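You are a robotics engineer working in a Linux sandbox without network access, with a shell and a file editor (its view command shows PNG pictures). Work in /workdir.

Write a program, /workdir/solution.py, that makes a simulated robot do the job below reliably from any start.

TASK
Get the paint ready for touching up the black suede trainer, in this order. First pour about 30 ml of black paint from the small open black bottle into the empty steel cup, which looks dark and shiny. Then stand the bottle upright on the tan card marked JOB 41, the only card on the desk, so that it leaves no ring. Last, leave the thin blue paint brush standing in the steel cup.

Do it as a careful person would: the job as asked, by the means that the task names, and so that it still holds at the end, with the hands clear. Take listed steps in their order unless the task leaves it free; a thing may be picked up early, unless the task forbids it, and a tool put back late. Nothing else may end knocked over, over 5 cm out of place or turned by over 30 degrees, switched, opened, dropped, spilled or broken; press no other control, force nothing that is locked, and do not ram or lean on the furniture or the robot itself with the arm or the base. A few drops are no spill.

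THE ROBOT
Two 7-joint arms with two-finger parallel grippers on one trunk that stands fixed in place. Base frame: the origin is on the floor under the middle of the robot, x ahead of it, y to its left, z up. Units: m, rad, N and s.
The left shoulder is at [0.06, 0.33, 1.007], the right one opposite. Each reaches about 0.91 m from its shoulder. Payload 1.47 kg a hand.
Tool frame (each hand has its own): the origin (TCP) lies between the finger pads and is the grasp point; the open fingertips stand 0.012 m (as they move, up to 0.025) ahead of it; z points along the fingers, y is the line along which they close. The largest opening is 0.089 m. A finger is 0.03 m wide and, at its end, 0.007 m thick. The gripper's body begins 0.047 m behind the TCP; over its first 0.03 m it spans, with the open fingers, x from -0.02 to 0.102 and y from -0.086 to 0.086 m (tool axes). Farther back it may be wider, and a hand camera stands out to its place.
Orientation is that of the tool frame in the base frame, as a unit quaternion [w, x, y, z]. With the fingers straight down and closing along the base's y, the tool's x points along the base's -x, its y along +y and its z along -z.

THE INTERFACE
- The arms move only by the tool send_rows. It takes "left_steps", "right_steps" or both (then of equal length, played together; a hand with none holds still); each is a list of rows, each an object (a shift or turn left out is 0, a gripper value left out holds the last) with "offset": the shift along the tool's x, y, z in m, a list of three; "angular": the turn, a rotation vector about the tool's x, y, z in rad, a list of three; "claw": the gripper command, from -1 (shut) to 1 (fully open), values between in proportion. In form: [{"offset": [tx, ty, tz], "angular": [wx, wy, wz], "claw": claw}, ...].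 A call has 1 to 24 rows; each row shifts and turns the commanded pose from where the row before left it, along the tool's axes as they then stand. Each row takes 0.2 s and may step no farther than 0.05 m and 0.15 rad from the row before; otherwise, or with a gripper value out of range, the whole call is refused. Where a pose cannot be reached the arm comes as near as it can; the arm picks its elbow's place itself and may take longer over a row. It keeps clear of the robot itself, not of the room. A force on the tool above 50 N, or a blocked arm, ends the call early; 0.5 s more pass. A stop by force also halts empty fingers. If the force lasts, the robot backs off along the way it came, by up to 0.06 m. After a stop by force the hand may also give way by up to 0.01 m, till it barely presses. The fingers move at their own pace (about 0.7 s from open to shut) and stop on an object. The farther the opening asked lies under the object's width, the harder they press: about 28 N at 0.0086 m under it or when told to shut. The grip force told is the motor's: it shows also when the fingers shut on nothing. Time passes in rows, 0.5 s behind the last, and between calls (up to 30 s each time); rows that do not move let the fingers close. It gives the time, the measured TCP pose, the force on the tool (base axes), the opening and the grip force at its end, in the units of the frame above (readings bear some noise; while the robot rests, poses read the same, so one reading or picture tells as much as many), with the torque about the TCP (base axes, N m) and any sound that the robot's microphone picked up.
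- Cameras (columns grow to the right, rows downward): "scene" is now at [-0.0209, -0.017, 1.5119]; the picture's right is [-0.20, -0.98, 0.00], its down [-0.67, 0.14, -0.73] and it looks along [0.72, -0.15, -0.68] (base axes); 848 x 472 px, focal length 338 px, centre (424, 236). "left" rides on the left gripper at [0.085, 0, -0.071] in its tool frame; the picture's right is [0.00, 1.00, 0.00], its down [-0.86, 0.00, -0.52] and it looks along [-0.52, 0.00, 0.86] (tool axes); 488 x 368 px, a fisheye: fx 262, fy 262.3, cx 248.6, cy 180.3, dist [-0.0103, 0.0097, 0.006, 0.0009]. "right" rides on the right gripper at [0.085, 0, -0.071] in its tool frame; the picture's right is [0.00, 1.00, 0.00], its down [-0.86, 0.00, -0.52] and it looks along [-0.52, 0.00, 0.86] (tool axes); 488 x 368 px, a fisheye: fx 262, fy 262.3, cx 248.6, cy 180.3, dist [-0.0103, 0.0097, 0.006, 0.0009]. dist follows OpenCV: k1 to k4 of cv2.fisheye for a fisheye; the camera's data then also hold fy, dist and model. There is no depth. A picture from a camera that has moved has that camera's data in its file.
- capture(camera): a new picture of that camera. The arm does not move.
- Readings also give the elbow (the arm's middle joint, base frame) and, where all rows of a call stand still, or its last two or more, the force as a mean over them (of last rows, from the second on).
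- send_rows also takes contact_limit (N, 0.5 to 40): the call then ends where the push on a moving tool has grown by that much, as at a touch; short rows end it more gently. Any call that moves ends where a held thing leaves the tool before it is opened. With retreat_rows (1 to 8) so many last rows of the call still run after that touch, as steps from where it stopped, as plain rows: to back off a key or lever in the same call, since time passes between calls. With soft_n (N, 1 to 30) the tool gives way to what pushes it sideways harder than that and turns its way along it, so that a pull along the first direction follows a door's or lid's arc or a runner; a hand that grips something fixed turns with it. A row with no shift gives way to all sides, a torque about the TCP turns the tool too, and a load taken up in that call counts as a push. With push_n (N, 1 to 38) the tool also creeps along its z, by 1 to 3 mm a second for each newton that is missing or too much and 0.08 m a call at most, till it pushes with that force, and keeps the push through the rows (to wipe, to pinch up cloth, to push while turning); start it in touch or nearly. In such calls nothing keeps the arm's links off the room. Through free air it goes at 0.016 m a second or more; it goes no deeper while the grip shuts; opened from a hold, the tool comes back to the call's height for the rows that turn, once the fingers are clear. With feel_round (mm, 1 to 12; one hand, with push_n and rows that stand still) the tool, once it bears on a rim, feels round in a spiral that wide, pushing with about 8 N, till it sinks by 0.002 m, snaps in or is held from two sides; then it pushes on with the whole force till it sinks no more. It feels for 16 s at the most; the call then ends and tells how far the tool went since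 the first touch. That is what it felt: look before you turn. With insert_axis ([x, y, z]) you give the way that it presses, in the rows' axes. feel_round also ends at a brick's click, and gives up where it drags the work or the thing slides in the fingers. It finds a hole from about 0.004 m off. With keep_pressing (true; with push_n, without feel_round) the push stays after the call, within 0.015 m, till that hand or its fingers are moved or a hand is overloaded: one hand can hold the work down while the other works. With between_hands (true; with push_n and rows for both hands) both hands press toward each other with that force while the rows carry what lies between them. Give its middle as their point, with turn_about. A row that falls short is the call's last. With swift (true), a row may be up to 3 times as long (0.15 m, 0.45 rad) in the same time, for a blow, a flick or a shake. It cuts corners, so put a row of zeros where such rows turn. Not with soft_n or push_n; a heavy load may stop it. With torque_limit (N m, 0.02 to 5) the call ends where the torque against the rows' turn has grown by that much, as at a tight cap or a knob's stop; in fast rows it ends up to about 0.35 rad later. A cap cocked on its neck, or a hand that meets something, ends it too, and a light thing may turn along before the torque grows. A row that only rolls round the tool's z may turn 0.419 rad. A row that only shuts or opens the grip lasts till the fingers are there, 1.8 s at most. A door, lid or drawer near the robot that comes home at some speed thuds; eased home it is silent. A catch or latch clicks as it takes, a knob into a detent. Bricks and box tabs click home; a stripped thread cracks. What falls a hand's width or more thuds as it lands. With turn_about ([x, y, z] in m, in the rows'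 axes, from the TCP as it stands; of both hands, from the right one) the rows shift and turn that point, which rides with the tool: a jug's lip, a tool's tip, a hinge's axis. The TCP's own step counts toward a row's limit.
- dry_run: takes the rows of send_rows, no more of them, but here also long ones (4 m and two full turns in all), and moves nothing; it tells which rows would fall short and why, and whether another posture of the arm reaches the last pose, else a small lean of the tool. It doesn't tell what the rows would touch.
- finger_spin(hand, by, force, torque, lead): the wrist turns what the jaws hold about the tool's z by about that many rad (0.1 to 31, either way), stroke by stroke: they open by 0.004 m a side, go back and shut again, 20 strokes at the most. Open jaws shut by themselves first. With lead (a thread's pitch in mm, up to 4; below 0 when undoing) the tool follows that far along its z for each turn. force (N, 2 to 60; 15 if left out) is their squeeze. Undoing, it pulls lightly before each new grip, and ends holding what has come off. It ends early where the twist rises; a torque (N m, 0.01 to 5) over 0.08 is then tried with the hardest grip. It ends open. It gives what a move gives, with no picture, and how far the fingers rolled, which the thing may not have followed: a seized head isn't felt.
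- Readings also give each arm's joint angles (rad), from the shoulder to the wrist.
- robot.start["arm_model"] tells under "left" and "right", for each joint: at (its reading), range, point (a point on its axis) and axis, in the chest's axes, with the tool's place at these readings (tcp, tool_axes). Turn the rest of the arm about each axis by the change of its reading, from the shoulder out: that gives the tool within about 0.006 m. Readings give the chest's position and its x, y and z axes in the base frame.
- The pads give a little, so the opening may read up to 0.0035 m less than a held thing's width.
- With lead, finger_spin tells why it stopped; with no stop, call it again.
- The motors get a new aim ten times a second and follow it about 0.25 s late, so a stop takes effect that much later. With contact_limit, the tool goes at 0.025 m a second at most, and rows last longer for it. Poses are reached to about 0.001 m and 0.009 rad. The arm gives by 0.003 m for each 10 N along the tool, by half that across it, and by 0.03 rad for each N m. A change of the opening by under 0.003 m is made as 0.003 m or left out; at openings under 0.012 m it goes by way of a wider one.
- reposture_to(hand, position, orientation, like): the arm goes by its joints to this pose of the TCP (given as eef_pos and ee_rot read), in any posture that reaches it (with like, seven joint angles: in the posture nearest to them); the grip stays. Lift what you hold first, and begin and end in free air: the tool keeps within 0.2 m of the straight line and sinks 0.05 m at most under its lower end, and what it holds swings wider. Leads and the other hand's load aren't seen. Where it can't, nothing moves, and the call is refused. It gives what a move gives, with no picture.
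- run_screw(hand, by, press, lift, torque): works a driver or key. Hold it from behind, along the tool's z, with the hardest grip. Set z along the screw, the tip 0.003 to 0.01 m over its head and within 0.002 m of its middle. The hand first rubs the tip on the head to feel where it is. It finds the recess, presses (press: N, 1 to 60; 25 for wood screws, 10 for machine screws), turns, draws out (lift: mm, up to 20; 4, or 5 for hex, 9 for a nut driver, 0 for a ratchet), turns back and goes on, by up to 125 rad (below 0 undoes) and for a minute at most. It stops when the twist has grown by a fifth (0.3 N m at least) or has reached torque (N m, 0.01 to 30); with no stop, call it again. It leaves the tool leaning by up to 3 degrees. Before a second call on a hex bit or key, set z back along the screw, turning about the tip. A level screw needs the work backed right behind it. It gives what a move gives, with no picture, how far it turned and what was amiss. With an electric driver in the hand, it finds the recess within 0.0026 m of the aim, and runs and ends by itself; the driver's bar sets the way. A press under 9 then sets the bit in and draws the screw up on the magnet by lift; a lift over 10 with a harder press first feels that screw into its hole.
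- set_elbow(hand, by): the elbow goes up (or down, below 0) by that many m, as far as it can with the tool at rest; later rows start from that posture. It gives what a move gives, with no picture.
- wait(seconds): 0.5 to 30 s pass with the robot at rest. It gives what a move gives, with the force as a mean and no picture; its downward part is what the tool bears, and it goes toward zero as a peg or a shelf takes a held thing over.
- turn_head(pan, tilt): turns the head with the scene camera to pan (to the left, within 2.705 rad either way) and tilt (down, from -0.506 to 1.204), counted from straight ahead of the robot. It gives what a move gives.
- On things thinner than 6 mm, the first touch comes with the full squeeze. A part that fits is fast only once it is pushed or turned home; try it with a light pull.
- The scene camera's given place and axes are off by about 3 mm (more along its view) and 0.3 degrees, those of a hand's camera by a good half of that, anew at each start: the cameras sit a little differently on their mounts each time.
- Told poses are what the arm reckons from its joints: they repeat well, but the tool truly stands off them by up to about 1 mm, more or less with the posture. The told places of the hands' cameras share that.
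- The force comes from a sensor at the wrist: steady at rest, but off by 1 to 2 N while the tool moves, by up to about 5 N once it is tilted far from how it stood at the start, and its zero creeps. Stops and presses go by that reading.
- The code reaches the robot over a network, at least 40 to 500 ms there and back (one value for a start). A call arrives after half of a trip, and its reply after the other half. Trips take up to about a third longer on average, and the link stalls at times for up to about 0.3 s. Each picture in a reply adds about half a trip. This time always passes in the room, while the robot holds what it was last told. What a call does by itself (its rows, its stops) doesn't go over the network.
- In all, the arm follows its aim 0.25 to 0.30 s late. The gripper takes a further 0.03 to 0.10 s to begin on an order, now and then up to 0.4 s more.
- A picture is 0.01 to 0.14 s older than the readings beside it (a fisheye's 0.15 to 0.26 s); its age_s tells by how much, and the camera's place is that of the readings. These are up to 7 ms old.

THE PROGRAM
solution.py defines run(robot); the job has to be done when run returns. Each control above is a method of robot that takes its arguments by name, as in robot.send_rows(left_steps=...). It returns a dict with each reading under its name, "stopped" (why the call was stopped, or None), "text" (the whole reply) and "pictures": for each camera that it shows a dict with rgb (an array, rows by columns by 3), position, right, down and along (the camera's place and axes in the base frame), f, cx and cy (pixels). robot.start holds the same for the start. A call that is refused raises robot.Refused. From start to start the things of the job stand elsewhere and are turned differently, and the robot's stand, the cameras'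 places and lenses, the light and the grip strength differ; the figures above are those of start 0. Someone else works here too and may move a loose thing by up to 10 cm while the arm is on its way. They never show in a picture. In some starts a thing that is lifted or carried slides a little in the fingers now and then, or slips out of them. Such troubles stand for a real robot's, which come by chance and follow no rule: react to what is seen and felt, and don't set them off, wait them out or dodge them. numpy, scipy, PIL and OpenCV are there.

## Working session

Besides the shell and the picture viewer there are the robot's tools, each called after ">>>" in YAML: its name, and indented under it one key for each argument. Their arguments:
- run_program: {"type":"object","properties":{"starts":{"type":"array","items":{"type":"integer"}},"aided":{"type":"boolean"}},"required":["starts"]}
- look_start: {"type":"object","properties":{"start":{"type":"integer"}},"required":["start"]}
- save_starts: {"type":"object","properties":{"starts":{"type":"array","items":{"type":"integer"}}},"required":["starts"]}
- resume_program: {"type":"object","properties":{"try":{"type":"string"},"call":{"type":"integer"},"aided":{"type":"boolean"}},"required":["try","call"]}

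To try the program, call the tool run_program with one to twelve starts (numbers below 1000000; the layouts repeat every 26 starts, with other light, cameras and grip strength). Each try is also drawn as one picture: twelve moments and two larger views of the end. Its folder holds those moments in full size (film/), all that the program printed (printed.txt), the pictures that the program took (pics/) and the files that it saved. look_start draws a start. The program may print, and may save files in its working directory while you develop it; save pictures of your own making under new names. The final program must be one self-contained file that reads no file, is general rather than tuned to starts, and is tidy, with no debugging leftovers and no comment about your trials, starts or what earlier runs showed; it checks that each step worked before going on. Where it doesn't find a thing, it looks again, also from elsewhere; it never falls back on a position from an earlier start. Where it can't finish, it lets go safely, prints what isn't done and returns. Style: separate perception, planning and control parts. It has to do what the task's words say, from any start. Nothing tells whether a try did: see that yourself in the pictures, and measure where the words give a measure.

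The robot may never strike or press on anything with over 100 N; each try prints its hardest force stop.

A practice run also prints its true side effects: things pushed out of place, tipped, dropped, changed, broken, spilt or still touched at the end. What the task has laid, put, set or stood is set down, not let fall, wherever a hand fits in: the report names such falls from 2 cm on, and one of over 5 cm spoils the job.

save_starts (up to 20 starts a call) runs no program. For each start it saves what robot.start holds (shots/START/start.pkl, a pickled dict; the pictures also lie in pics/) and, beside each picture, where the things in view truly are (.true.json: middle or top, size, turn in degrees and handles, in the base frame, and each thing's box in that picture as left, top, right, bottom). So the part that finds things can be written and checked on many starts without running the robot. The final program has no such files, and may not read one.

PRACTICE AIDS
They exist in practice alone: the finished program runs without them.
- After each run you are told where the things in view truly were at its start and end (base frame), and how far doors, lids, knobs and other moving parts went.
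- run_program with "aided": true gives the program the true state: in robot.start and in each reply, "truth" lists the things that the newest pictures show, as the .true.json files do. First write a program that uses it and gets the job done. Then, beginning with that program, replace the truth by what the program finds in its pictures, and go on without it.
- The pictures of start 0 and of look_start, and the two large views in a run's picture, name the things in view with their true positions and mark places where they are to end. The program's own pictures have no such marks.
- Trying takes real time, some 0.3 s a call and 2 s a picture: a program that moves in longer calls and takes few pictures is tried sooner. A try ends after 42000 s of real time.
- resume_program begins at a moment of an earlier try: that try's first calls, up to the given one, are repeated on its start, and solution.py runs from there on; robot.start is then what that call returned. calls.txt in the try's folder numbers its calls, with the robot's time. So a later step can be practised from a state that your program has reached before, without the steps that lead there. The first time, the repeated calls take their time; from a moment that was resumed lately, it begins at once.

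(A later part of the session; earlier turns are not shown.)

>>> run_program:
  starts: [57,61,62,64,66,68,70,71,73,76,77,59]
  aided: true

```text
start 57: the program ran to its end; ended at 441 s after 206 calls; force stops 1, the hardest at 50 N; side effects: none; picture: runs/020_start57/film.png
truly, at the start (base frame, m): black paint bottle middle [0.521, 0.324, 0.737], turned -91.0 degrees; steel cup middle [0.582, -0.33, 0.746], turned -43.0 degrees; job board middle [0.772, -0.182, 0.701], turned 155.0 degrees; paint brush middle [0.558, 0.067, 0.712], turned 131.0 degrees; suede trainer middle [0.569, -0.125, 0.756], turned 125.0 degrees; black paint cap middle [0.49, 0.165, 0.709], turned 15.0 degrees; phone middle [0.554, 0.085, 0.704], turned 1.0 degrees; motorbike key middle [0.51, 0.193, 0.705], turned 170.0 degrees; padlock key middle [0.582, 0.149, 0.713], turned to -0.0 degrees (shut 0.0, open 90.0); sauce cap middle [0.697, 0.336, 0.902], turned -78.0 degrees
truly, at the end (base frame, m): black paint bottle middle [0.771, -0.183, 0.739], turned -127.0 degrees; steel cup middle [0.516, -0.273, 0.746], turned -37.0 degrees; job board middle [0.772, -0.182, 0.701], turned 155.0 degrees; paint brush middle [0.533, -0.283, 0.794], turned 158.0 degrees; sauce cap middle [0.697, 0.336, 0.902], turned -78.0 degrees
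truly, parts that move: padlock key turns from 0 (shut) to 90 (open) degrees: -0 at the start, -0 to -0 on the way, -0 at the end; brass key turns from -100 (shut) to 100 (open) degrees: -0 at the start, -0 to -0 on the way, -0 at the end; drawer key turns from -100 (shut) to 100 (open) degrees: 0 at the start, 0 to 0 on the way, 0 at the end; padlock shackle turns from 0 (shut) to -180 (open) degrees: -183.6 at the start, -183.6 to -183.6 on the way, -183.6 at the end; ticket button slides from 0 (shut) to 2 (open) mm: -0 at the start, -0 to -0 on the way, -0 at the end; lock button slides from 0 (shut) to 1 (open) mm: -0 at the start, -0 to -0 on the way, -0 at the end; unlock button slides from 0 (shut) to 1 (open) mm: -0 at the start, -0 to -0 on the way, -0 at the end; find button slides from 0 (shut) to 1 (open) mm: -0 at the start, -0 to -0 on the way, -0 at the end
gauge 0.0 t 189
dip 76.6 True
gauge 18.7 t 232
dip 83.6 True
gauge 27.4 t 274
dip 84.1 True
gauge 28.5 t 315
About 29 ml are in the cup.
Done.

start 61: the program ran to its end; ended at 396 s after 206 calls; force stops 0; side effects: black paint is still touched; picture: runs/020_start61/film.png
truly, at the start (base frame, m): black paint bottle middle [0.547, 0.395, 0.737], turned 173.0 degrees; steel cup middle [0.729, -0.302, 0.746], turned 79.0 degrees; job board middle [0.774, -0.16, 0.701], turned 86.0 degrees; paint brush middle [0.558, 0.117, 0.712], turned 131.0 degrees; black paint cap middle [0.49, 0.215, 0.709], turned 15.0 degrees; phone middle [0.554, 0.135, 0.704], turned 1.0 degrees; motorbike key middle [0.51, 0.243, 0.705], turned 170.0 degrees; sauce cap middle [0.697, 0.386, 0.902], turned -78.0 degrees; padlock key middle [0.582, 0.199, 0.713], turned to -0.0 degrees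 (shut 0.0, open 90.0); key remote middle [0.526, 0.288, 0.707], turned 46.0 degrees; brass key middle [0.565, 0.259, 0.706], turned to -0.0 degrees (shut -100.0, open 100.0); stud box lid middle [0.595, 0.31, 0.728], turned 1.0 degrees; padlock middle [0.632, 0.197, 0.711], turned -3.0 degrees; drawer key middle [0.568, 0.272, 0.701], turned to 0.0 degrees (shut -100.0, open 100.0); empty sachet middle [0.615, 0.136, 0.701], its own corners [[0.6, 0.113, 0.7], [0.63, 0.114, 0.7], [0.629, 0.159, 0.7], [0.599, 0.158, 0.7]], 100% lying open; ticket button middle [0.754, 0.048, 0.801], slid to -0.0 (shut 0.0, open 0.002)
truly, at the end (base frame, m): black paint bottle middle [0.774, -0.169, 0.845], turned 158.0 degrees; steel cup middle [0.729, -0.302, 0.746], turned 79.0 degrees; job board middle [0.774, -0.16, 0.701], turned 86.0 degrees; paint brush middle [0.558, 0.117, 0.712], turned 131.0 degrees; ticket button middle [0.754, 0.048, 0.801], slid to -0.0 (shut 0.0, open 0.002); ticket printer cord middle [0.927, 0.005, 0.731]; ticket printer plug middle [0.975, 0.018, 0.85], turned 0.0 degrees; suede trainer middle [0.569, -0.075, 0.756], turned 125.0 degrees; ticket printer middle [0.726, 0.078, 0.751], turned 0.0 degrees; sauce cap middle [0.697, 0.386, 0.902], turned -78.0 degrees; horsehair shoe brush middle [0.97, 0.13, 0.986], turned 10.0 degrees; empty sachet middle [0.615, 0.136, 0.701], its own corners [[0.6, 0.113, 0.7], [0.63, 0.114, 0.7], [0.629, 0.159, 0.7], [0.599, 0.158, 0.7]], 100% lying open; cigarette pack middle [0.761, 0.199, 0.711], turned -87.0 degrees; pack lid middle [0.801, 0.202, 0.711], turned to -0.0 degrees (shut 0.0, open 140.0); shoe lace middle [1.068, 0.122, 0.796]; phone middle [0.554, 0.135, 0.704], turned 1.0 degrees
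truly, parts that move: padlock key turns from 0 (shut) to 90 (open) degrees: -0 at the start, -0 to -0 on the way, -0 at the end; brass key turns from -100 (shut) to 100 (open) degrees: -0 at the start, -0 to -0 on the way, -0 at the end; drawer key turns from -100 (shut) to 100 (open) degrees: 0 at the start, 0 to 0 on the way, 0 at the end; ticket button slides from 0 (shut) to 2 (open) mm: -0 at the start, -0 to -0 on the way, -0 at the end; padlock shackle turns from 0 (shut) to -180 (open) degrees: -183.6 at the start, -183.6 to -183.6 on the way, -183.6 at the end; lock button slides from 0 (shut) to 1 (open) mm: -0 at the start, -0 to -0 on the way, -0 at the end; unlock button slides from 0 (shut) to 1 (open) mm: -0 at the start, -0 to -0 on the way, -0 at the end; find button slides from 0 (shut) to 1 (open) mm: -0 at the start, -0 to -0 on the way, -0 at the end
Trouble: the right hand lost what it held.
gauge 0.0 t 276
dip 76.6 True
gauge 19.1 t 315
dip 83.3 False
gauge 18.7 t 334
dip 81.4 True
gauge 25.9 t 378
Trouble: the right hand fell short of its aim.
Trouble: the right hand fell short of its aim.
Trouble: the right hand fell short of its aim.
Trouble: the right hand fell short of its aim.
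Trouble: the right hand fell short of its aim.
The hands could not be cleared safely.
Not done: pour the paint into the cup; stand the bottle on the card; stand the brush in the cup.

start 62: the program ran to its end; ended at 397 s after 192 calls; force stops 0; side effects: none; picture: runs/020_start62/film.png
truly, at the start (base frame, m): black paint bottle middle [0.504, 0.328, 0.737], turned 0.0 degrees; steel cup middle [0.725, -0.4, 0.746], turned -46.0 degrees; job board middle [0.802, -0.101, 0.701], turned -137.0 degrees; paint brush middle [0.558, 0.117, 0.712], turned 131.0 degrees; black paint cap middle [0.49, 0.215, 0.709], turned 15.0 degrees; phone middle [0.554, 0.135, 0.704], turned 1.0 degrees; suede trainer middle [0.569, -0.075, 0.756], turned 125.0 degrees; motorbike key middle [0.51, 0.243, 0.705], turned 170.0 degrees; padlock key middle [0.582, 0.199, 0.713], turned to -0.0 degrees (shut 0.0, open 90.0); empty sachet middle [0.615, 0.136, 0.701], its own corners [[0.6, 0.113, 0.7], [0.63, 0.114, 0.7], [0.629, 0.159, 0.7], [0.599, 0.158, 0.7]], 100% lying open; key remote middle [0.526, 0.288, 0.707], turned 46.0 degrees; brass key middle [0.565, 0.259, 0.706], turned to -0.0 degrees (shut -100.0, open 100.0); padlock middle [0.632, 0.197, 0.711], turned -3.0 degrees
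truly, at the end (base frame, m): black paint bottle middle [0.813, -0.108, 0.739], turned -77.0 degrees; steel cup middle [0.725, -0.4, 0.746], turned -46.0 degrees; job board middle [0.802, -0.101, 0.701], turned -137.0 degrees; paint brush middle [0.742, -0.392, 0.788], turned -164.0 degrees; sauce cap middle [0.697, 0.386, 0.902], turned -78.0 degrees; unlock button middle [0.532, 0.291, 0.714], slid to -0.0 (shut 0.0, open 0.001); lock button middle [0.54, 0.299, 0.714], slid to -0.0 (shut 0.0, open 0.001); find button middle [0.524, 0.284, 0.714], slid to -0.0 (shut 0.0, open 0.001); sauce bottle middle [0.697, 0.386, 0.804], turned -78.0 degrees
truly, parts that move: padlock key turns from 0 (shut) to 90 (open) degrees: -0 at the start, -0 to -0 on the way, -0 at the end; brass key turns from -100 (shut) to 100 (open) degrees: -0 at the start, -0 to -0 on the way, -0 at the end; drawer key turns from -100 (shut) to 100 (open) degrees: 0 at the start, 0 to 0 on the way, 0 at the end; padlock shackle turns from 0 (shut) to -180 (open) degrees: -183.6 at the start, -183.6 to -183.6 on the way, -183.6 at the end; ticket button slides from 0 (shut) to 2 (open) mm: -0 at the start, -0 to -0 on the way, -0 at the end; lock button slides from 0 (shut) to 1 (open) mm: -0 at the start, -0 to -0 on the way, -0 at the end; unlock button slides from 0 (shut) to 1 (open) mm: -0 at the start, -0 to -0 on the way, -0 at the end; find button slides from 0 (shut) to 1 (open) mm: -0 at the start, -0 to -0 on the way, -0 at the end
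gauge 0.0 t 179
dip 76.6 True
gauge 22.1 t 220
dip 81.4 True
gauge 27.4 t 258
dip 83.1 True
gauge 30.0 t 297
About 30 ml are in the cup.
Done.

start 64: the program ran to its end; ended at 406 s after 705 calls; force stops 0; side effects: black paint is still touched; picture: runs/020_start64/film.png
truly, at the start (base frame, m): black paint bottle middle [0.561, 0.397, 0.737], turned 87.0 degrees; steel cup middle [0.625, -0.433, 0.746], turned 175.0 degrees; job board middle [0.822, -0.192, 0.701], turned 10.0 degrees; paint brush middle [0.558, 0.117, 0.712], turned 131.0 degrees; phone middle [0.554, 0.135, 0.704], turned 1.0 degrees; ticket button middle [0.754, 0.048, 0.801], slid to -0.0 (shut 0.0, open 0.002); padlock key middle [0.582, 0.199, 0.713], turned to -0.0 degrees (shut 0.0, open 90.0); black paint cap middle [0.49, 0.215, 0.709], turned 15.0 degrees; empty sachet middle [0.615, 0.136, 0.701], its own corners [[0.6, 0.113, 0.7], [0.63, 0.114, 0.7], [0.629, 0.159, 0.7], [0.599, 0.158, 0.7]], 100% lying open; suede trainer middle [0.569, -0.075, 0.756], turned 125.0 degrees; padlock middle [0.632, 0.197, 0.711], turned -3.0 degrees; motorbike key middle [0.51, 0.243, 0.705], turned 170.0 degrees; ticket printer middle [0.726, 0.078, 0.751], turned 0.0 degrees; brass key middle [0.565, 0.259, 0.706], turned to -0.0 degrees (shut -100.0, open 100.0); find button middle [0.524, 0.284, 0.714], slid to -0.0 (shut 0.0, open 0.001); sauce cap middle [0.697, 0.386, 0.902], turned -78.0 degrees
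truly, at the end (base frame, m): black paint bottle middle [0.504, -0.075, 0.973], turned 102.0 degrees; steel cup middle [0.625, -0.433, 0.746], turned 175.0 degrees; job board middle [0.822, -0.192, 0.701], turned 10.0 degrees; paint brush middle [0.558, 0.117, 0.712], turned 131.0 degrees; suede trainer middle [0.569, -0.075, 0.756], turned 125.0 degrees; ticket button middle [0.754, 0.048, 0.801], slid to -0.0 (shut 0.0, open 0.002); phone middle [0.554, 0.135, 0.704], turned 1.0 degrees; ticket printer middle [0.726, 0.078, 0.751], turned 0.0 degrees; empty sachet middle [0.615, 0.136, 0.701], its own corners [[0.6, 0.113, 0.7], [0.63, 0.114, 0.7], [0.629, 0.159, 0.7], [0.599, 0.158, 0.7]], 100% lying open; padlock key ring middle [0.564, 0.2, 0.712], turned to -3.8 degrees (shut -120.0, open 120.0); padlock key middle [0.582, 0.199, 0.713], turned to -0.0 degrees (shut 0.0, open 90.0); black paint cap middle [0.49, 0.215, 0.709], turned 15.0 degrees; padlock middle [0.632, 0.197, 0.711], turned -3.0 degrees; motorbike key middle [0.51, 0.243, 0.705], turned 170.0 degrees; key ring middle [0.565, 0.234, 0.703], turned to -1.2 degrees (shut -20.0, open 150.0); shackle leg middle [0.673, 0.214, 0.711], slid to 0.012 (shut 0.0, open 0.012)
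truly, parts that move: ticket button slides from 0 (shut) to 2 (open) mm: -0 at the start, -0 to -0 on the way, -0 at the end; padlock key turns from 0 (shut) to 90 (open) degrees: -0 at the start, -0 to -0 on the way, -0 at the end; brass key turns from -100 (shut) to 100 (open) degrees: -0 at the start, -0 to -0 on the way, -0 at the end; find button slides from 0 (shut) to 1 (open) mm: -0 at the start, -0 to -0 on the way, -0 at the end; unlock button slides from 0 (shut) to 1 (open) mm: -0 at the start, -0 to -0 on the way, -0 at the end; lock button slides from 0 (shut) to 1 (open) mm: -0 at the start, -0 to -0 on the way, -0 at the end; drawer key turns from -100 (shut) to 100 (open) degrees: 0 at the start, 0 to 0 on the way, 0 at the end; padlock shackle turns from 0 (shut) to -180 (open) degrees: -183.6 at the start, -183.6 to -183.6 on the way, -183.6 at the end
Trouble: the left hand fell short of its aim.
Trouble: there is no free spot for the bottle.
Trouble: there is no free spot for the bottle.
Trouble: there is no free spot for the bottle.
Trouble: there is no free spot for the bottle.
Trouble: there is no free spot for the bottle.
The hands could not be cleared safely.
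Not done: pour the paint into the cup; stand the bottle on the card; stand the brush in the cup.

start 66: the program ran to its end; ended at 542 s after 321 calls; force stops 0; side effects: none; picture: runs/020_start66/film.png
truly, at the start (base frame, m): black paint bottle middle [0.594, 0.396, 0.737], turned 142.0 degrees; steel cup middle [0.541, -0.33, 0.746], turned 156.0 degrees; job board middle [0.891, -0.199, 0.701], turned 142.0 degrees; paint brush middle [0.558, 0.117, 0.712], turned 131.0 degrees; black paint cap middle [0.49, 0.215, 0.709], turned 15.0 degrees; phone middle [0.554, 0.135, 0.704], turned 1.0 degrees; suede trainer middle [0.569, -0.075, 0.756], turned 125.0 degrees; motorbike key middle [0.51, 0.243, 0.705], turned 170.0 degrees; padlock key middle [0.582, 0.199, 0.713], turned to -0.0 degrees (shut 0.0, open 90.0); empty sachet middle [0.615, 0.136, 0.701], its own corners [[0.6, 0.113, 0.7], [0.63, 0.114, 0.7], [0.629, 0.159, 0.7], [0.599, 0.158, 0.7]], 100% lying open
truly, at the end (base frame, m): black paint bottle middle [0.889, -0.204, 0.739], turned 140.0 degrees; steel cup middle [0.541, -0.33, 0.746], turned 156.0 degrees; job board middle [0.891, -0.199, 0.701], turned 142.0 degrees; paint brush middle [0.552, -0.344, 0.788], turned 130.0 degrees; sauce cap middle [0.697, 0.386, 0.902], turned -78.0 degrees; key remote middle [0.526, 0.288, 0.707], turned 46.0 degrees; sauce bottle middle [0.697, 0.386, 0.804], turned -78.0 degrees
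truly, parts that move: padlock key turns from 0 (shut) to 90 (open) degrees: -0 at the start, -0 to -0 on the way, -0 at the end; brass key turns from -100 (shut) to 100 (open) degrees: -0 at the start, -0 to -0 on the way, -0 at the end; drawer key turns from -100 (shut) to 100 (open) degrees: 0 at the start, 0 to 0 on the way, 0 at the end; padlock shackle turns from 0 (shut) to -180 (open) degrees: -183.6 at the start, -183.7 to -183.6 on the way, -183.7 at the end; ticket button slides from 0 (shut) to 2 (open) mm: -0 at the start, -0 to -0 on the way, -0 at the end; unlock button slides from 0 (shut) to 1 (open) mm: -0 at the start, -0 to -0 on the way, -0 at the end; find button slides from 0 (shut) to 1 (open) mm: -0 at the start, -0 to -0 on the way, -0 at the end; lock button slides from 0 (shut) to 1 (open) mm: -0 at the start, -0 to -0 on the way, -0 at the end
gauge 0.0 t 179
dip 76.6 True
gauge 14.3 t 219
dip 86.5 True
gauge 25.9 t 258
dip 89.5 True
gauge 29.6 t 298
About 30 ml are in the cup.
Trouble: the right hand has no clear way.
Trouble: the right hand has no clear way.
Done.

start 68: the program ran to its end; ended at 504 s after 305 calls; force stops 0; side effects: none; picture: runs/020_start68/film.png
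truly, at the start (base frame, m): black paint bottle middle [0.504, 0.328, 0.737], turned 0.0 degrees; steel cup middle [0.679, -0.411, 0.746], turned 29.0 degrees; job board middle [0.88, -0.184, 0.701], turned 32.0 degrees; paint brush middle [0.558, 0.117, 0.712], turned 131.0 degrees; phone middle [0.554, 0.135, 0.704], turned 1.0 degrees; black paint cap middle [0.49, 0.215, 0.709], turned 15.0 degrees; padlock key middle [0.582, 0.199, 0.713], turned to -0.0 degrees (shut 0.0, open 90.0); suede trainer middle [0.569, -0.075, 0.756], turned 125.0 degrees; motorbike key middle [0.51, 0.243, 0.705], turned 170.0 degrees; empty sachet middle [0.615, 0.136, 0.701], its own corners [[0.6, 0.113, 0.7], [0.63, 0.114, 0.7], [0.629, 0.159, 0.7], [0.599, 0.158, 0.7]], 100% lying open; ticket button middle [0.754, 0.048, 0.801], slid to -0.0 (shut 0.0, open 0.002); padlock middle [0.632, 0.197, 0.711], turned -3.0 degrees; brass key middle [0.565, 0.259, 0.706], turned to -0.0 degrees (shut -100.0, open 100.0); key remote middle [0.526, 0.288, 0.707], turned 46.0 degrees; sauce cap middle [0.697, 0.386, 0.902], turned -78.0 degrees; key bunch middle [0.569, 0.275, 0.703], turned 0.0 degrees
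truly, at the end (base frame, m): black paint bottle middle [0.881, -0.18, 0.739], turned -53.0 degrees; steel cup middle [0.679, -0.411, 0.746], turned 29.0 degrees; job board middle [0.88, -0.184, 0.701], turned 32.0 degrees; paint brush middle [0.692, -0.424, 0.788], turned 144.0 degrees; sauce cap middle [0.697, 0.386, 0.902], turned -78.0 degrees; unlock button middle [0.532, 0.292, 0.714], slid to -0.0 (shut 0.0, open 0.001); key remote middle [0.526, 0.288, 0.707], turned 46.0 degrees; sauce bottle middle [0.697, 0.386, 0.804], turned -78.0 degrees; stud box lid middle [0.595, 0.31, 0.728], turned 1.0 degrees
truly, parts that move: padlock key turns from 0 (shut) to 90 (open) degrees: -0 at the start, -0 to -0 on the way, -0 at the end; ticket button slides from 0 (shut) to 2 (open) mm: -0 at the start, -0 to -0 on the way, -0 at the end; brass key turns from -100 (shut) to 100 (open) degrees: -0 at the start, -0 to -0 on the way, -0 at the end; drawer key turns from -100 (shut) to 100 (open) degrees: 0 at the start, 0 to 0 on the way, 0 at the end; padlock shackle turns from 0 (shut) to -180 (open) degrees: -183.6 at the start, -183.6 to -183.6 on the way, -183.6 at the end; find button slides from 0 (shut) to 1 (open) mm: -0 at the start, -0 to -0 on the way, -0 at the end; lock button slides from 0 (shut) to 1 (open) mm: -0 at the start, -0 to -0 on the way, -0 at the end; unlock button slides from 0 (shut) to 1 (open) mm: -0 at the start, -0 to -0 on the way, -0 at the end
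gauge 0.0 t 173
dip 76.6 True
gauge 16.9 t 216
dip 84.7 True
gauge 28.1 t 259
About 28 ml are in the cup.
Trouble: the right hand has no clear way.
Trouble: the right hand has no clear way.
Done.

start 70: the program ran to its end; ended at 547 s after 235 calls; force stops 0; side effects: none; picture: runs/020_start70/film.png
truly, at the start (base frame, m): black paint bottle middle [0.504, 0.278, 0.737], turned 0.0 degrees; steel cup middle [0.642, -0.381, 0.746], turned -127.0 degrees; job board middle [0.805, -0.154, 0.701], turned 178.0 degrees; paint brush middle [0.558, 0.067, 0.712], turned 131.0 degrees; suede trainer middle [0.569, -0.125, 0.756], turned 125.0 degrees; black paint cap middle [0.49, 0.165, 0.709], turned 15.0 degrees; phone middle [0.554, 0.085, 0.704], turned 1.0 degrees; motorbike key middle [0.51, 0.193, 0.705], turned 170.0 degrees; padlock key middle [0.582, 0.149, 0.713], turned to -0.0 degrees (shut 0.0, open 90.0); key remote middle [0.526, 0.238, 0.707], turned 46.0 degrees; brass key middle [0.565, 0.209, 0.706], turned to -0.0 degrees (shut -100.0, open 100.0)
truly, at the end (base frame, m): black paint bottle middle [0.796, -0.172, 0.739], turned -2.0 degrees; steel cup middle [0.642, -0.381, 0.746], turned -127.0 degrees; job board middle [0.805, -0.154, 0.701], turned 178.0 degrees; paint brush middle [0.558, 0.067, 0.712], turned 131.0 degrees; ticket button middle [0.754, -0.002, 0.801], slid to -0.0 (shut 0.0, open 0.002); ticket printer plug middle [0.975, -0.032, 0.85], turned 0.0 degrees; ticket printer cord middle [0.927, -0.045, 0.731]; ticket printer middle [0.726, 0.028, 0.751], turned 0.0 degrees; horsehair shoe brush middle [0.97, 0.08, 0.986], turned 10.0 degrees; suede trainer middle [0.569, -0.125, 0.756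], turned 125.0 degrees; marker pen middle [1.1, 0.065, 0.979], turned 80.0 degrees; sauce cap middle [0.697, 0.336, 0.902], turned -78.0 degrees; shoe lace middle [1.068, 0.072, 0.796]; empty sachet middle [0.615, 0.086, 0.701], its own corners [[0.6, 0.063, 0.7], [0.63, 0.064, 0.7], [0.629, 0.109, 0.7], [0.599, 0.108, 0.7]], 100% lying open; cigarette pack middle [0.761, 0.149, 0.711], turned -87.0 degrees; pack lid middle [0.801, 0.152, 0.711], turned to -0.0 degrees (shut 0.0, open 140.0)
truly, parts that move: padlock key turns from 0 (shut) to 90 (open) degrees: -0 at the start, -0 to -0 on the way, -0 at the end; brass key turns from -100 (shut) to 100 (open) degrees: -0 at the start, -0 to -0 on the way, -0 at the end; drawer key turns from -100 (shut) to 100 (open) degrees: 0 at the start, 0 to 0 on the way, 0 at the end; padlock shackle turns from 0 (shut) to -180 (open) degrees: -183.6 at the start, -183.6 to -183.6 on the way, -183.6 at the end; ticket button slides from 0 (shut) to 2 (open) mm: -0 at the start, -0 to -0 on the way, -0 at the end; unlock button slides from 0 (shut) to 1 (open) mm: -0 at the start, -0 to -0 on the way, -0 at the end; lock button slides from 0 (shut) to 1 (open) mm: -0 at the start, -0 to -0 on the way, -0 at the end; find button slides from 0 (shut) to 1 (open) mm: -0 at the start, -0 to -0 on the way, -0 at the end
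Trouble: the right hand lost what it held.
gauge 0.0 t 338
dip 76.6 True
gauge 11.3 t 385
dip 86.2 False
gauge 11.3 t 408
dip 86.2 True
gauge 26.2 t 454
dip 88.9 True
gauge 29.3 t 498
About 29 ml are in the cup.
Trouble: the right hand fell short of its aim.
Trouble: the right hand fell short of its aim.
Trouble: the right hand fell short of its aim.
Trouble: the right hand fell short of its aim.
Trouble: the right hand fell short of its aim.
Trouble: the right hand fell short of its aim.
The hands could not be cleared safely.
Not done: stand the bottle on the card; stand the brush in the cup.

start 71: the program ran to its end; ended at 480 s after 190 calls; force stops 0; side effects: none; picture: runs/020_start71/film.png
truly, at the start (base frame, m): black paint bottle middle [0.521, 0.373, 0.737], turned 98.0 degrees; steel cup middle [0.555, -0.348, 0.746], turned 84.0 degrees; job board middle [0.772, -0.139, 0.701], turned -168.0 degrees; paint brush middle [0.558, 0.117, 0.712], turned 131.0 degrees; suede trainer middle [0.569, -0.075, 0.756], turned 125.0 degrees; black paint cap middle [0.49, 0.215, 0.709], turned 15.0 degrees
truly, at the end (base frame, m): black paint bottle middle [0.772, -0.138, 0.739], turned 74.0 degrees; steel cup middle [0.555, -0.348, 0.746], turned 84.0 degrees; job board middle [0.772, -0.139, 0.701], turned -168.0 degrees; paint brush middle [0.571, -0.356, 0.788], turned 145.0 degrees; sauce cap middle [0.697, 0.386, 0.902], turned -78.0 degrees
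truly, parts that move: brass key turns from -100 (shut) to 100 (open) degrees: -0 at the start, -0 to -0 on the way, -0 at the end; drawer key turns from -100 (shut) to 100 (open) degrees: 0 at the start, 0 to 0 on the way, 0 at the end; padlock key turns from 0 (shut) to 90 (open) degrees: -0 at the start, -0 to -0 on the way, -0 at the end; padlock shackle turns from 0 (shut) to -180 (open) degrees: -183.6 at the start, -183.6 to -183.6 on the way, -183.6 at the end; ticket button slides from 0 (shut) to 2 (open) mm: -0 at the start, -0 to -0 on the way, -0 at the end; unlock button slides from 0 (shut) to 1 (open) mm: -0 at the start, -0 to -0 on the way, -0 at the end; find button slides from 0 (shut) to 1 (open) mm: -0 at the start, -0 to -0 on the way, -0 at the end; key ring turns from -20 (shut) to 150 (open) degrees: -1.2 at the start, -1.2 to -1.2 on the way, -1.2 at the end
gauge 0.0 t 220
dip 76.6 True
gauge 14.3 t 268
dip 86.5 True
gauge 25.5 t 316
dip 89.7 True
gauge 29.3 t 363
About 29 ml are in the cup.
Done.

start 73: the program ran to its end; ended at 547 s after 322 calls; force stops 0; side effects: none; picture: runs/020_start73/film.png
truly, at the start (base frame, m): black paint bottle middle [0.504, 0.278, 0.737], turned 0.0 degrees; steel cup middle [0.64, -0.389, 0.746], turned 140.0 degrees; job board middle [0.835, -0.192, 0.701], turned -132.0 degrees; paint brush middle [0.558, 0.067, 0.712], turned 131.0 degrees; suede trainer middle [0.569, -0.125, 0.756], turned 125.0 degrees; black paint cap middle [0.49, 0.165, 0.709], turned 15.0 degrees
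truly, at the end (base frame, m): black paint bottle middle [0.838, -0.192, 0.739], turned -59.0 degrees; steel cup middle [0.64, -0.389, 0.746], turned 140.0 degrees; job board middle [0.835, -0.192, 0.701], turned -132.0 degrees; paint brush middle [0.657, -0.393, 0.788], turned 167.0 degrees; sauce cap middle [0.697, 0.336, 0.902], turned -78.0 degrees
truly, parts that move: find button slides from 0 (shut) to 1 (open) mm: -0 at the start, -0 to -0 on the way, -0 at the end; unlock button slides from 0 (shut) to 1 (open) mm: -0 at the start, -0 to -0 on the way, -0 at the end; lock button slides from 0 (shut) to 1 (open) mm: -0 at the start, -0 to -0 on the way, -0 at the end; brass key turns from -100 (shut) to 100 (open) degrees: -0 at the start, -0 to -0 on the way, -0 at the end; drawer key turns from -100 (shut) to 100 (open) degrees: 0 at the start, 0 to 0 on the way, 0 at the end; padlock shackle turns from 0 (shut) to -180 (open) degrees: -183.6 at the start, -183.6 to -183.6 on the way, -183.6 at the end; ticket button slides from 0 (shut) to 2 (open) mm: -0 at the start, -0 to -0 on the way, -0 at the end; padlock key turns from 0 (shut) to 90 (open) degrees: -0 at the start, -0 to -0 on the way, -0 at the end
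gauge 0.0 t 179
dip 76.6 True
gauge 14.6 t 221
dip 86.3 True
gauge 26.6 t 260
dip 88.7 True
gauge 29.3 t 300
About 29 ml are in the cup.
Trouble: the right hand has no clear way.
Trouble: the right hand has no clear way.
Done.

start 76: the program ran to its end; ended at 276 s after 705 calls; force stops 0; side effects: black paint is still touched; picture: runs/020_start76/film.png
truly, at the start (base frame, m): black paint bottle middle [0.552, 0.344, 0.737], turned -39.0 degrees; steel cup middle [0.504, -0.484, 0.746], turned 69.0 degrees; job board middle [0.839, -0.181, 0.701], turned -157.0 degrees; paint brush middle [0.558, 0.067, 0.712], turned 131.0 degrees; black paint cap middle [0.49, 0.165, 0.709], turned 15.0 degrees; phone middle [0.554, 0.085, 0.704], turned 1.0 degrees; motorbike key middle [0.51, 0.193, 0.705], turned 170.0 degrees; padlock key middle [0.582, 0.149, 0.713], turned to -0.0 degrees (shut 0.0, open 90.0); key remote middle [0.526, 0.238, 0.707], turned 46.0 degrees; suede trainer middle [0.569, -0.125, 0.756], turned 125.0 degrees; brass key middle [0.565, 0.209, 0.706], turned to -0.0 degrees (shut -100.0, open 100.0); empty sachet middle [0.615, 0.086, 0.701], its own corners [[0.6, 0.063, 0.7], [0.63, 0.064, 0.7], [0.629, 0.109, 0.7], [0.599, 0.108, 0.7]], 100% lying open; padlock middle [0.632, 0.147, 0.711], turned -3.0 degrees
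truly, at the end (base frame, m): black paint bottle middle [0.518, 0.002, 0.974], turned -18.0 degrees; steel cup middle [0.504, -0.484, 0.746], turned 69.0 degrees; job board middle [0.839, -0.181, 0.701], turned -157.0 degrees; paint brush middle [0.558, 0.067, 0.712], turned 131.0 degrees; suede trainer middle [0.569, -0.125, 0.756], turned 125.0 degrees; phone middle [0.554, 0.085, 0.704], turned 1.0 degrees; ticket button middle [0.754, -0.002, 0.801], slid to -0.0 (shut 0.0, open 0.002); empty sachet middle [0.615, 0.086, 0.701], its own corners [[0.6, 0.063, 0.7], [0.63, 0.064, 0.7], [0.629, 0.109, 0.7], [0.599, 0.108, 0.7]], 100% lying open; padlock key ring middle [0.564, 0.15, 0.712], turned to -3.8 degrees (shut -120.0, open 120.0); padlock key middle [0.582, 0.149, 0.713], turned to -0.0 degrees (shut 0.0, open 90.0); ticket printer middle [0.726, 0.028, 0.751], turned 0.0 degrees; black paint cap middle [0.49, 0.165, 0.709], turned 15.0 degrees; padlock middle [0.632, 0.147, 0.711], turned -3.0 degrees; motorbike key middle [0.51, 0.193, 0.705], turned 170.0 degrees; key ring middle [0.565, 0.184, 0.703], turned to -1.2 degrees (shut -20.0, open 150.0); brass key middle [0.565, 0.209, 0.706], turned to -0.0 degrees (shut -100.0, open 100.0)
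truly, parts that move: padlock key turns from 0 (shut) to 90 (open) degrees: -0 at the start, -0 to -0 on the way, -0 at the end; brass key turns from -100 (shut) to 100 (open) degrees: -0 at the start, -0 to -0 on the way, -0 at the end; drawer key turns from -100 (shut) to 100 (open) degrees: 0 at the start, 0 to 0 on the way, 0 at the end; padlock shackle turns from 0 (shut) to -180 (open) degrees: -183.6 at the start, -183.6 to -183.6 on the way, -183.6 at the end; ticket button slides from 0 (shut) to 2 (open) mm: -0 at the start, -0 to -0 on the way, -0 at the end; lock button slides from 0 (shut) to 1 (open) mm: -0 at the start, -0 to -0 on the way, -0 at the end; unlock button slides from 0 (shut) to 1 (open) mm: -0 at the start, -0 to -0 on the way, -0 at the end; find button slides from 0 (shut) to 1 (open) mm: -0 at the start, -0 to -0 on the way, -0 at the end
Trouble: the left hand fell short of its aim.
Trouble: there is no free spot for the bottle.
Trouble: there is no free spot for the bottle.
Trouble: there is no free spot for the bottle.
Trouble: there is no free spot for the bottle.
Trouble: there is no free spot for the bottle.
The hands could not be cleared safely.
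Not done: pour the paint into the cup; stand the bottle on the card; stand the brush in the cup.

start 77: the program ran to its end; ended at 414 s after 208 calls; force stops 0; side effects: black paint is still touched; picture: runs/020_start77/film.png
truly, at the start (base frame, m): black paint bottle middle [0.557, 0.34, 0.737], turned 12.0 degrees; steel cup middle [0.691, -0.417, 0.746], turned -137.0 degrees; job board middle [0.894, -0.162, 0.701], turned 39.0 degrees; paint brush middle [0.558, 0.067, 0.712], turned 131.0 degrees; sauce cap middle [0.697, 0.336, 0.902], turned -78.0 degrees; suede trainer middle [0.569, -0.125, 0.756], turned 125.0 degrees; phone middle [0.554, 0.085, 0.704], turned 1.0 degrees; padlock key ring middle [0.564, 0.15, 0.712], turned to -3.8 degrees (shut -120.0, open 120.0); ticket button middle [0.754, -0.002, 0.801], slid to -0.0 (shut 0.0, open 0.002); padlock key middle [0.582, 0.149, 0.713], turned to -0.0 degrees (shut 0.0, open 90.0); black paint cap middle [0.49, 0.165, 0.709], turned 15.0 degrees; padlock middle [0.632, 0.147, 0.711], turned -3.0 degrees; empty sachet middle [0.615, 0.086, 0.701], its own corners [[0.6, 0.063, 0.7], [0.63, 0.064, 0.7], [0.629, 0.109, 0.7], [0.599, 0.108, 0.7]], 100% lying open; motorbike key middle [0.51, 0.193, 0.705], turned 170.0 degrees; brass key middle [0.565, 0.209, 0.706], turned to -0.0 degrees (shut -100.0, open 100.0); find button middle [0.524, 0.234, 0.714], slid to -0.0 (shut 0.0, open 0.001)
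truly, at the end (base frame, m): black paint bottle middle [0.759, -0.187, 0.958], turned -34.0 degrees; steel cup middle [0.691, -0.417, 0.746], turned -137.0 degrees; job board middle [0.894, -0.162, 0.701], turned 39.0 degrees; paint brush middle [0.558, 0.067, 0.712], turned 131.0 degrees; ticket button middle [0.754, -0.002, 0.801], slid to -0.0 (shut 0.0, open 0.002); ticket printer plug middle [0.975, -0.032, 0.85], turned 0.0 degrees; ticket printer middle [0.726, 0.028, 0.751], turned 0.0 degrees; suede trainer middle [0.569, -0.125, 0.756], turned 125.0 degrees; ticket printer cord middle [0.927, -0.045, 0.731]; horsehair shoe brush middle [0.97, 0.08, 0.986], turned 10.0 degrees; sauce cap middle [0.697, 0.336, 0.902], turned -78.0 degrees; empty sachet middle [0.615, 0.086, 0.701], its own corners [[0.6, 0.063, 0.7], [0.63, 0.064, 0.7], [0.629, 0.109, 0.7], [0.599, 0.108, 0.7]], 100% lying open; marker pen middle [1.1, 0.065, 0.979], turned 80.0 degrees; cigarette pack middle [0.761, 0.149, 0.711], turned -87.0 degrees; pack lid middle [0.801, 0.152, 0.711], turned to -0.0 degrees (shut 0.0, open 140.0); sponge middle [0.975, 0.19, 0.986]
truly, parts that move: padlock key ring turns from -120 (shut) to 120 (open) degrees: -3.8 at the start, -3.8 to -3.7 on the way, -3.7 at the end; ticket button slides from 0 (shut) to 2 (open) mm: -0 at the start, -0 to -0 on the way, -0 at the end; padlock key turns from 0 (shut) to 90 (open) degrees: -0 at the start, -0 to -0 on the way, -0 at the end; brass key turns from -100 (shut) to 100 (open) degrees: -0 at the start, -0 to -0 on the way, -0 at the end; find button slides from 0 (shut) to 1 (open) mm: -0 at the start, -0 to -0 on the way, -0 at the end; unlock button slides from 0 (shut) to 1 (open) mm: -0 at the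 start, -0 to -0 on the way, -0 at the end; lock button slides from 0 (shut) to 1 (open) mm: -0 at the start, -0 to -0 on the way, -0 at the end; drawer key turns from -100 (shut) to 100 (open) degrees: 0 at the start, 0 to 0 on the way, 0 at the end
gauge 0.0 t 185
dip 76.6 False
gauge 0.0 t 209
gauge 0.0 t 268
dip 76.6 True
gauge 22.1 t 311
dip 81.4 True
gauge 26.6 t 354
dip 83.6 True
gauge 30.4 t 397
About 30 ml are in the cup.
Trouble: the right hand has no clear way.
Trouble: the right hand fell short of its aim.
Trouble: the right hand fell short of its aim.
Trouble: the right hand fell short of its aim.
Trouble: the right hand fell short of its aim.
Trouble: the right hand fell short of its aim.
The hands could not be cleared safely.
Not done: stand the bottle on the card; stand the brush in the cup.

start 59: the program ran to its end; ended at 454 s after 225 calls; force stops 0; side effects: none; picture: runs/020_start59/film.png
truly, at the start (base frame, m): black paint bottle middle [0.53, 0.377, 0.737], turned 164.0 degrees; steel cup middle [0.509, -0.343, 0.746], turned -54.0 degrees; job board middle [0.848, -0.091, 0.701], turned 139.0 degrees; paint brush middle [0.558, 0.117, 0.712], turned 131.0 degrees; black paint cap middle [0.49, 0.215, 0.709], turned 15.0 degrees; phone middle [0.554, 0.135, 0.704], turned 1.0 degrees; motorbike key middle [0.51, 0.243, 0.705], turned 170.0 degrees; padlock key middle [0.582, 0.199, 0.713], turned to -0.0 degrees (shut 0.0, open 90.0)
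truly, at the end (base frame, m): black paint bottle middle [0.85, -0.089, 0.739], turned -171.0 degrees; steel cup middle [0.509, -0.343, 0.746], turned -54.0 degrees; job board middle [0.848, -0.091, 0.701], turned 139.0 degrees; paint brush middle [0.515, -0.36, 0.788], turned 113.0 degrees; sauce cap middle [0.697, 0.386, 0.902], turned -78.0 degrees; key remote middle [0.526, 0.288, 0.707], turned 46.0 degrees; sauce bottle middle [0.697, 0.386, 0.804], turned -78.0 degrees
truly, parts that move: padlock key turns from 0 (shut) to 90 (open) degrees: -0 at the start, -0 to -0 on the way, -0 at the end; brass key turns from -100 (shut) to 100 (open) degrees: -0 at the start, -0 to -0 on the way, -0 at the end; drawer key turns from -100 (shut) to 100 (open) degrees: 0 at the start, 0 to 0 on the way, 0 at the end; padlock shackle turns from 0 (shut) to -180 (open) degrees: -183.6 at the start, -183.6 to -183.6 on the way, -183.6 at the end; ticket button slides from 0 (shut) to 2 (open) mm: -0 at the start, -0 to -0 on the way, -0 at the end; find button slides from 0 (shut) to 1 (open) mm: -0 at the start, -0 to -0 on the way, -0 at the end; unlock button slides from 0 (shut) to 1 (open) mm: -0 at the start, -0 to -0 on the way, -0 at the end; lock button slides from 0 (shut) to 1 (open) mm: -0 at the start, -0 to -0 on the way, -0 at the end
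gauge 0.0 t 174
dip 76.6 True
gauge 18.7 t 214
dip 81.4 True
gauge 23.2 t 251
dip 83.6 True
gauge 26.6 t 288
dip 84.3 True
gauge 25.5 t 325
dip 87.4 True
gauge 28.9 t 363
About 29 ml are in the cup.
Done.
```

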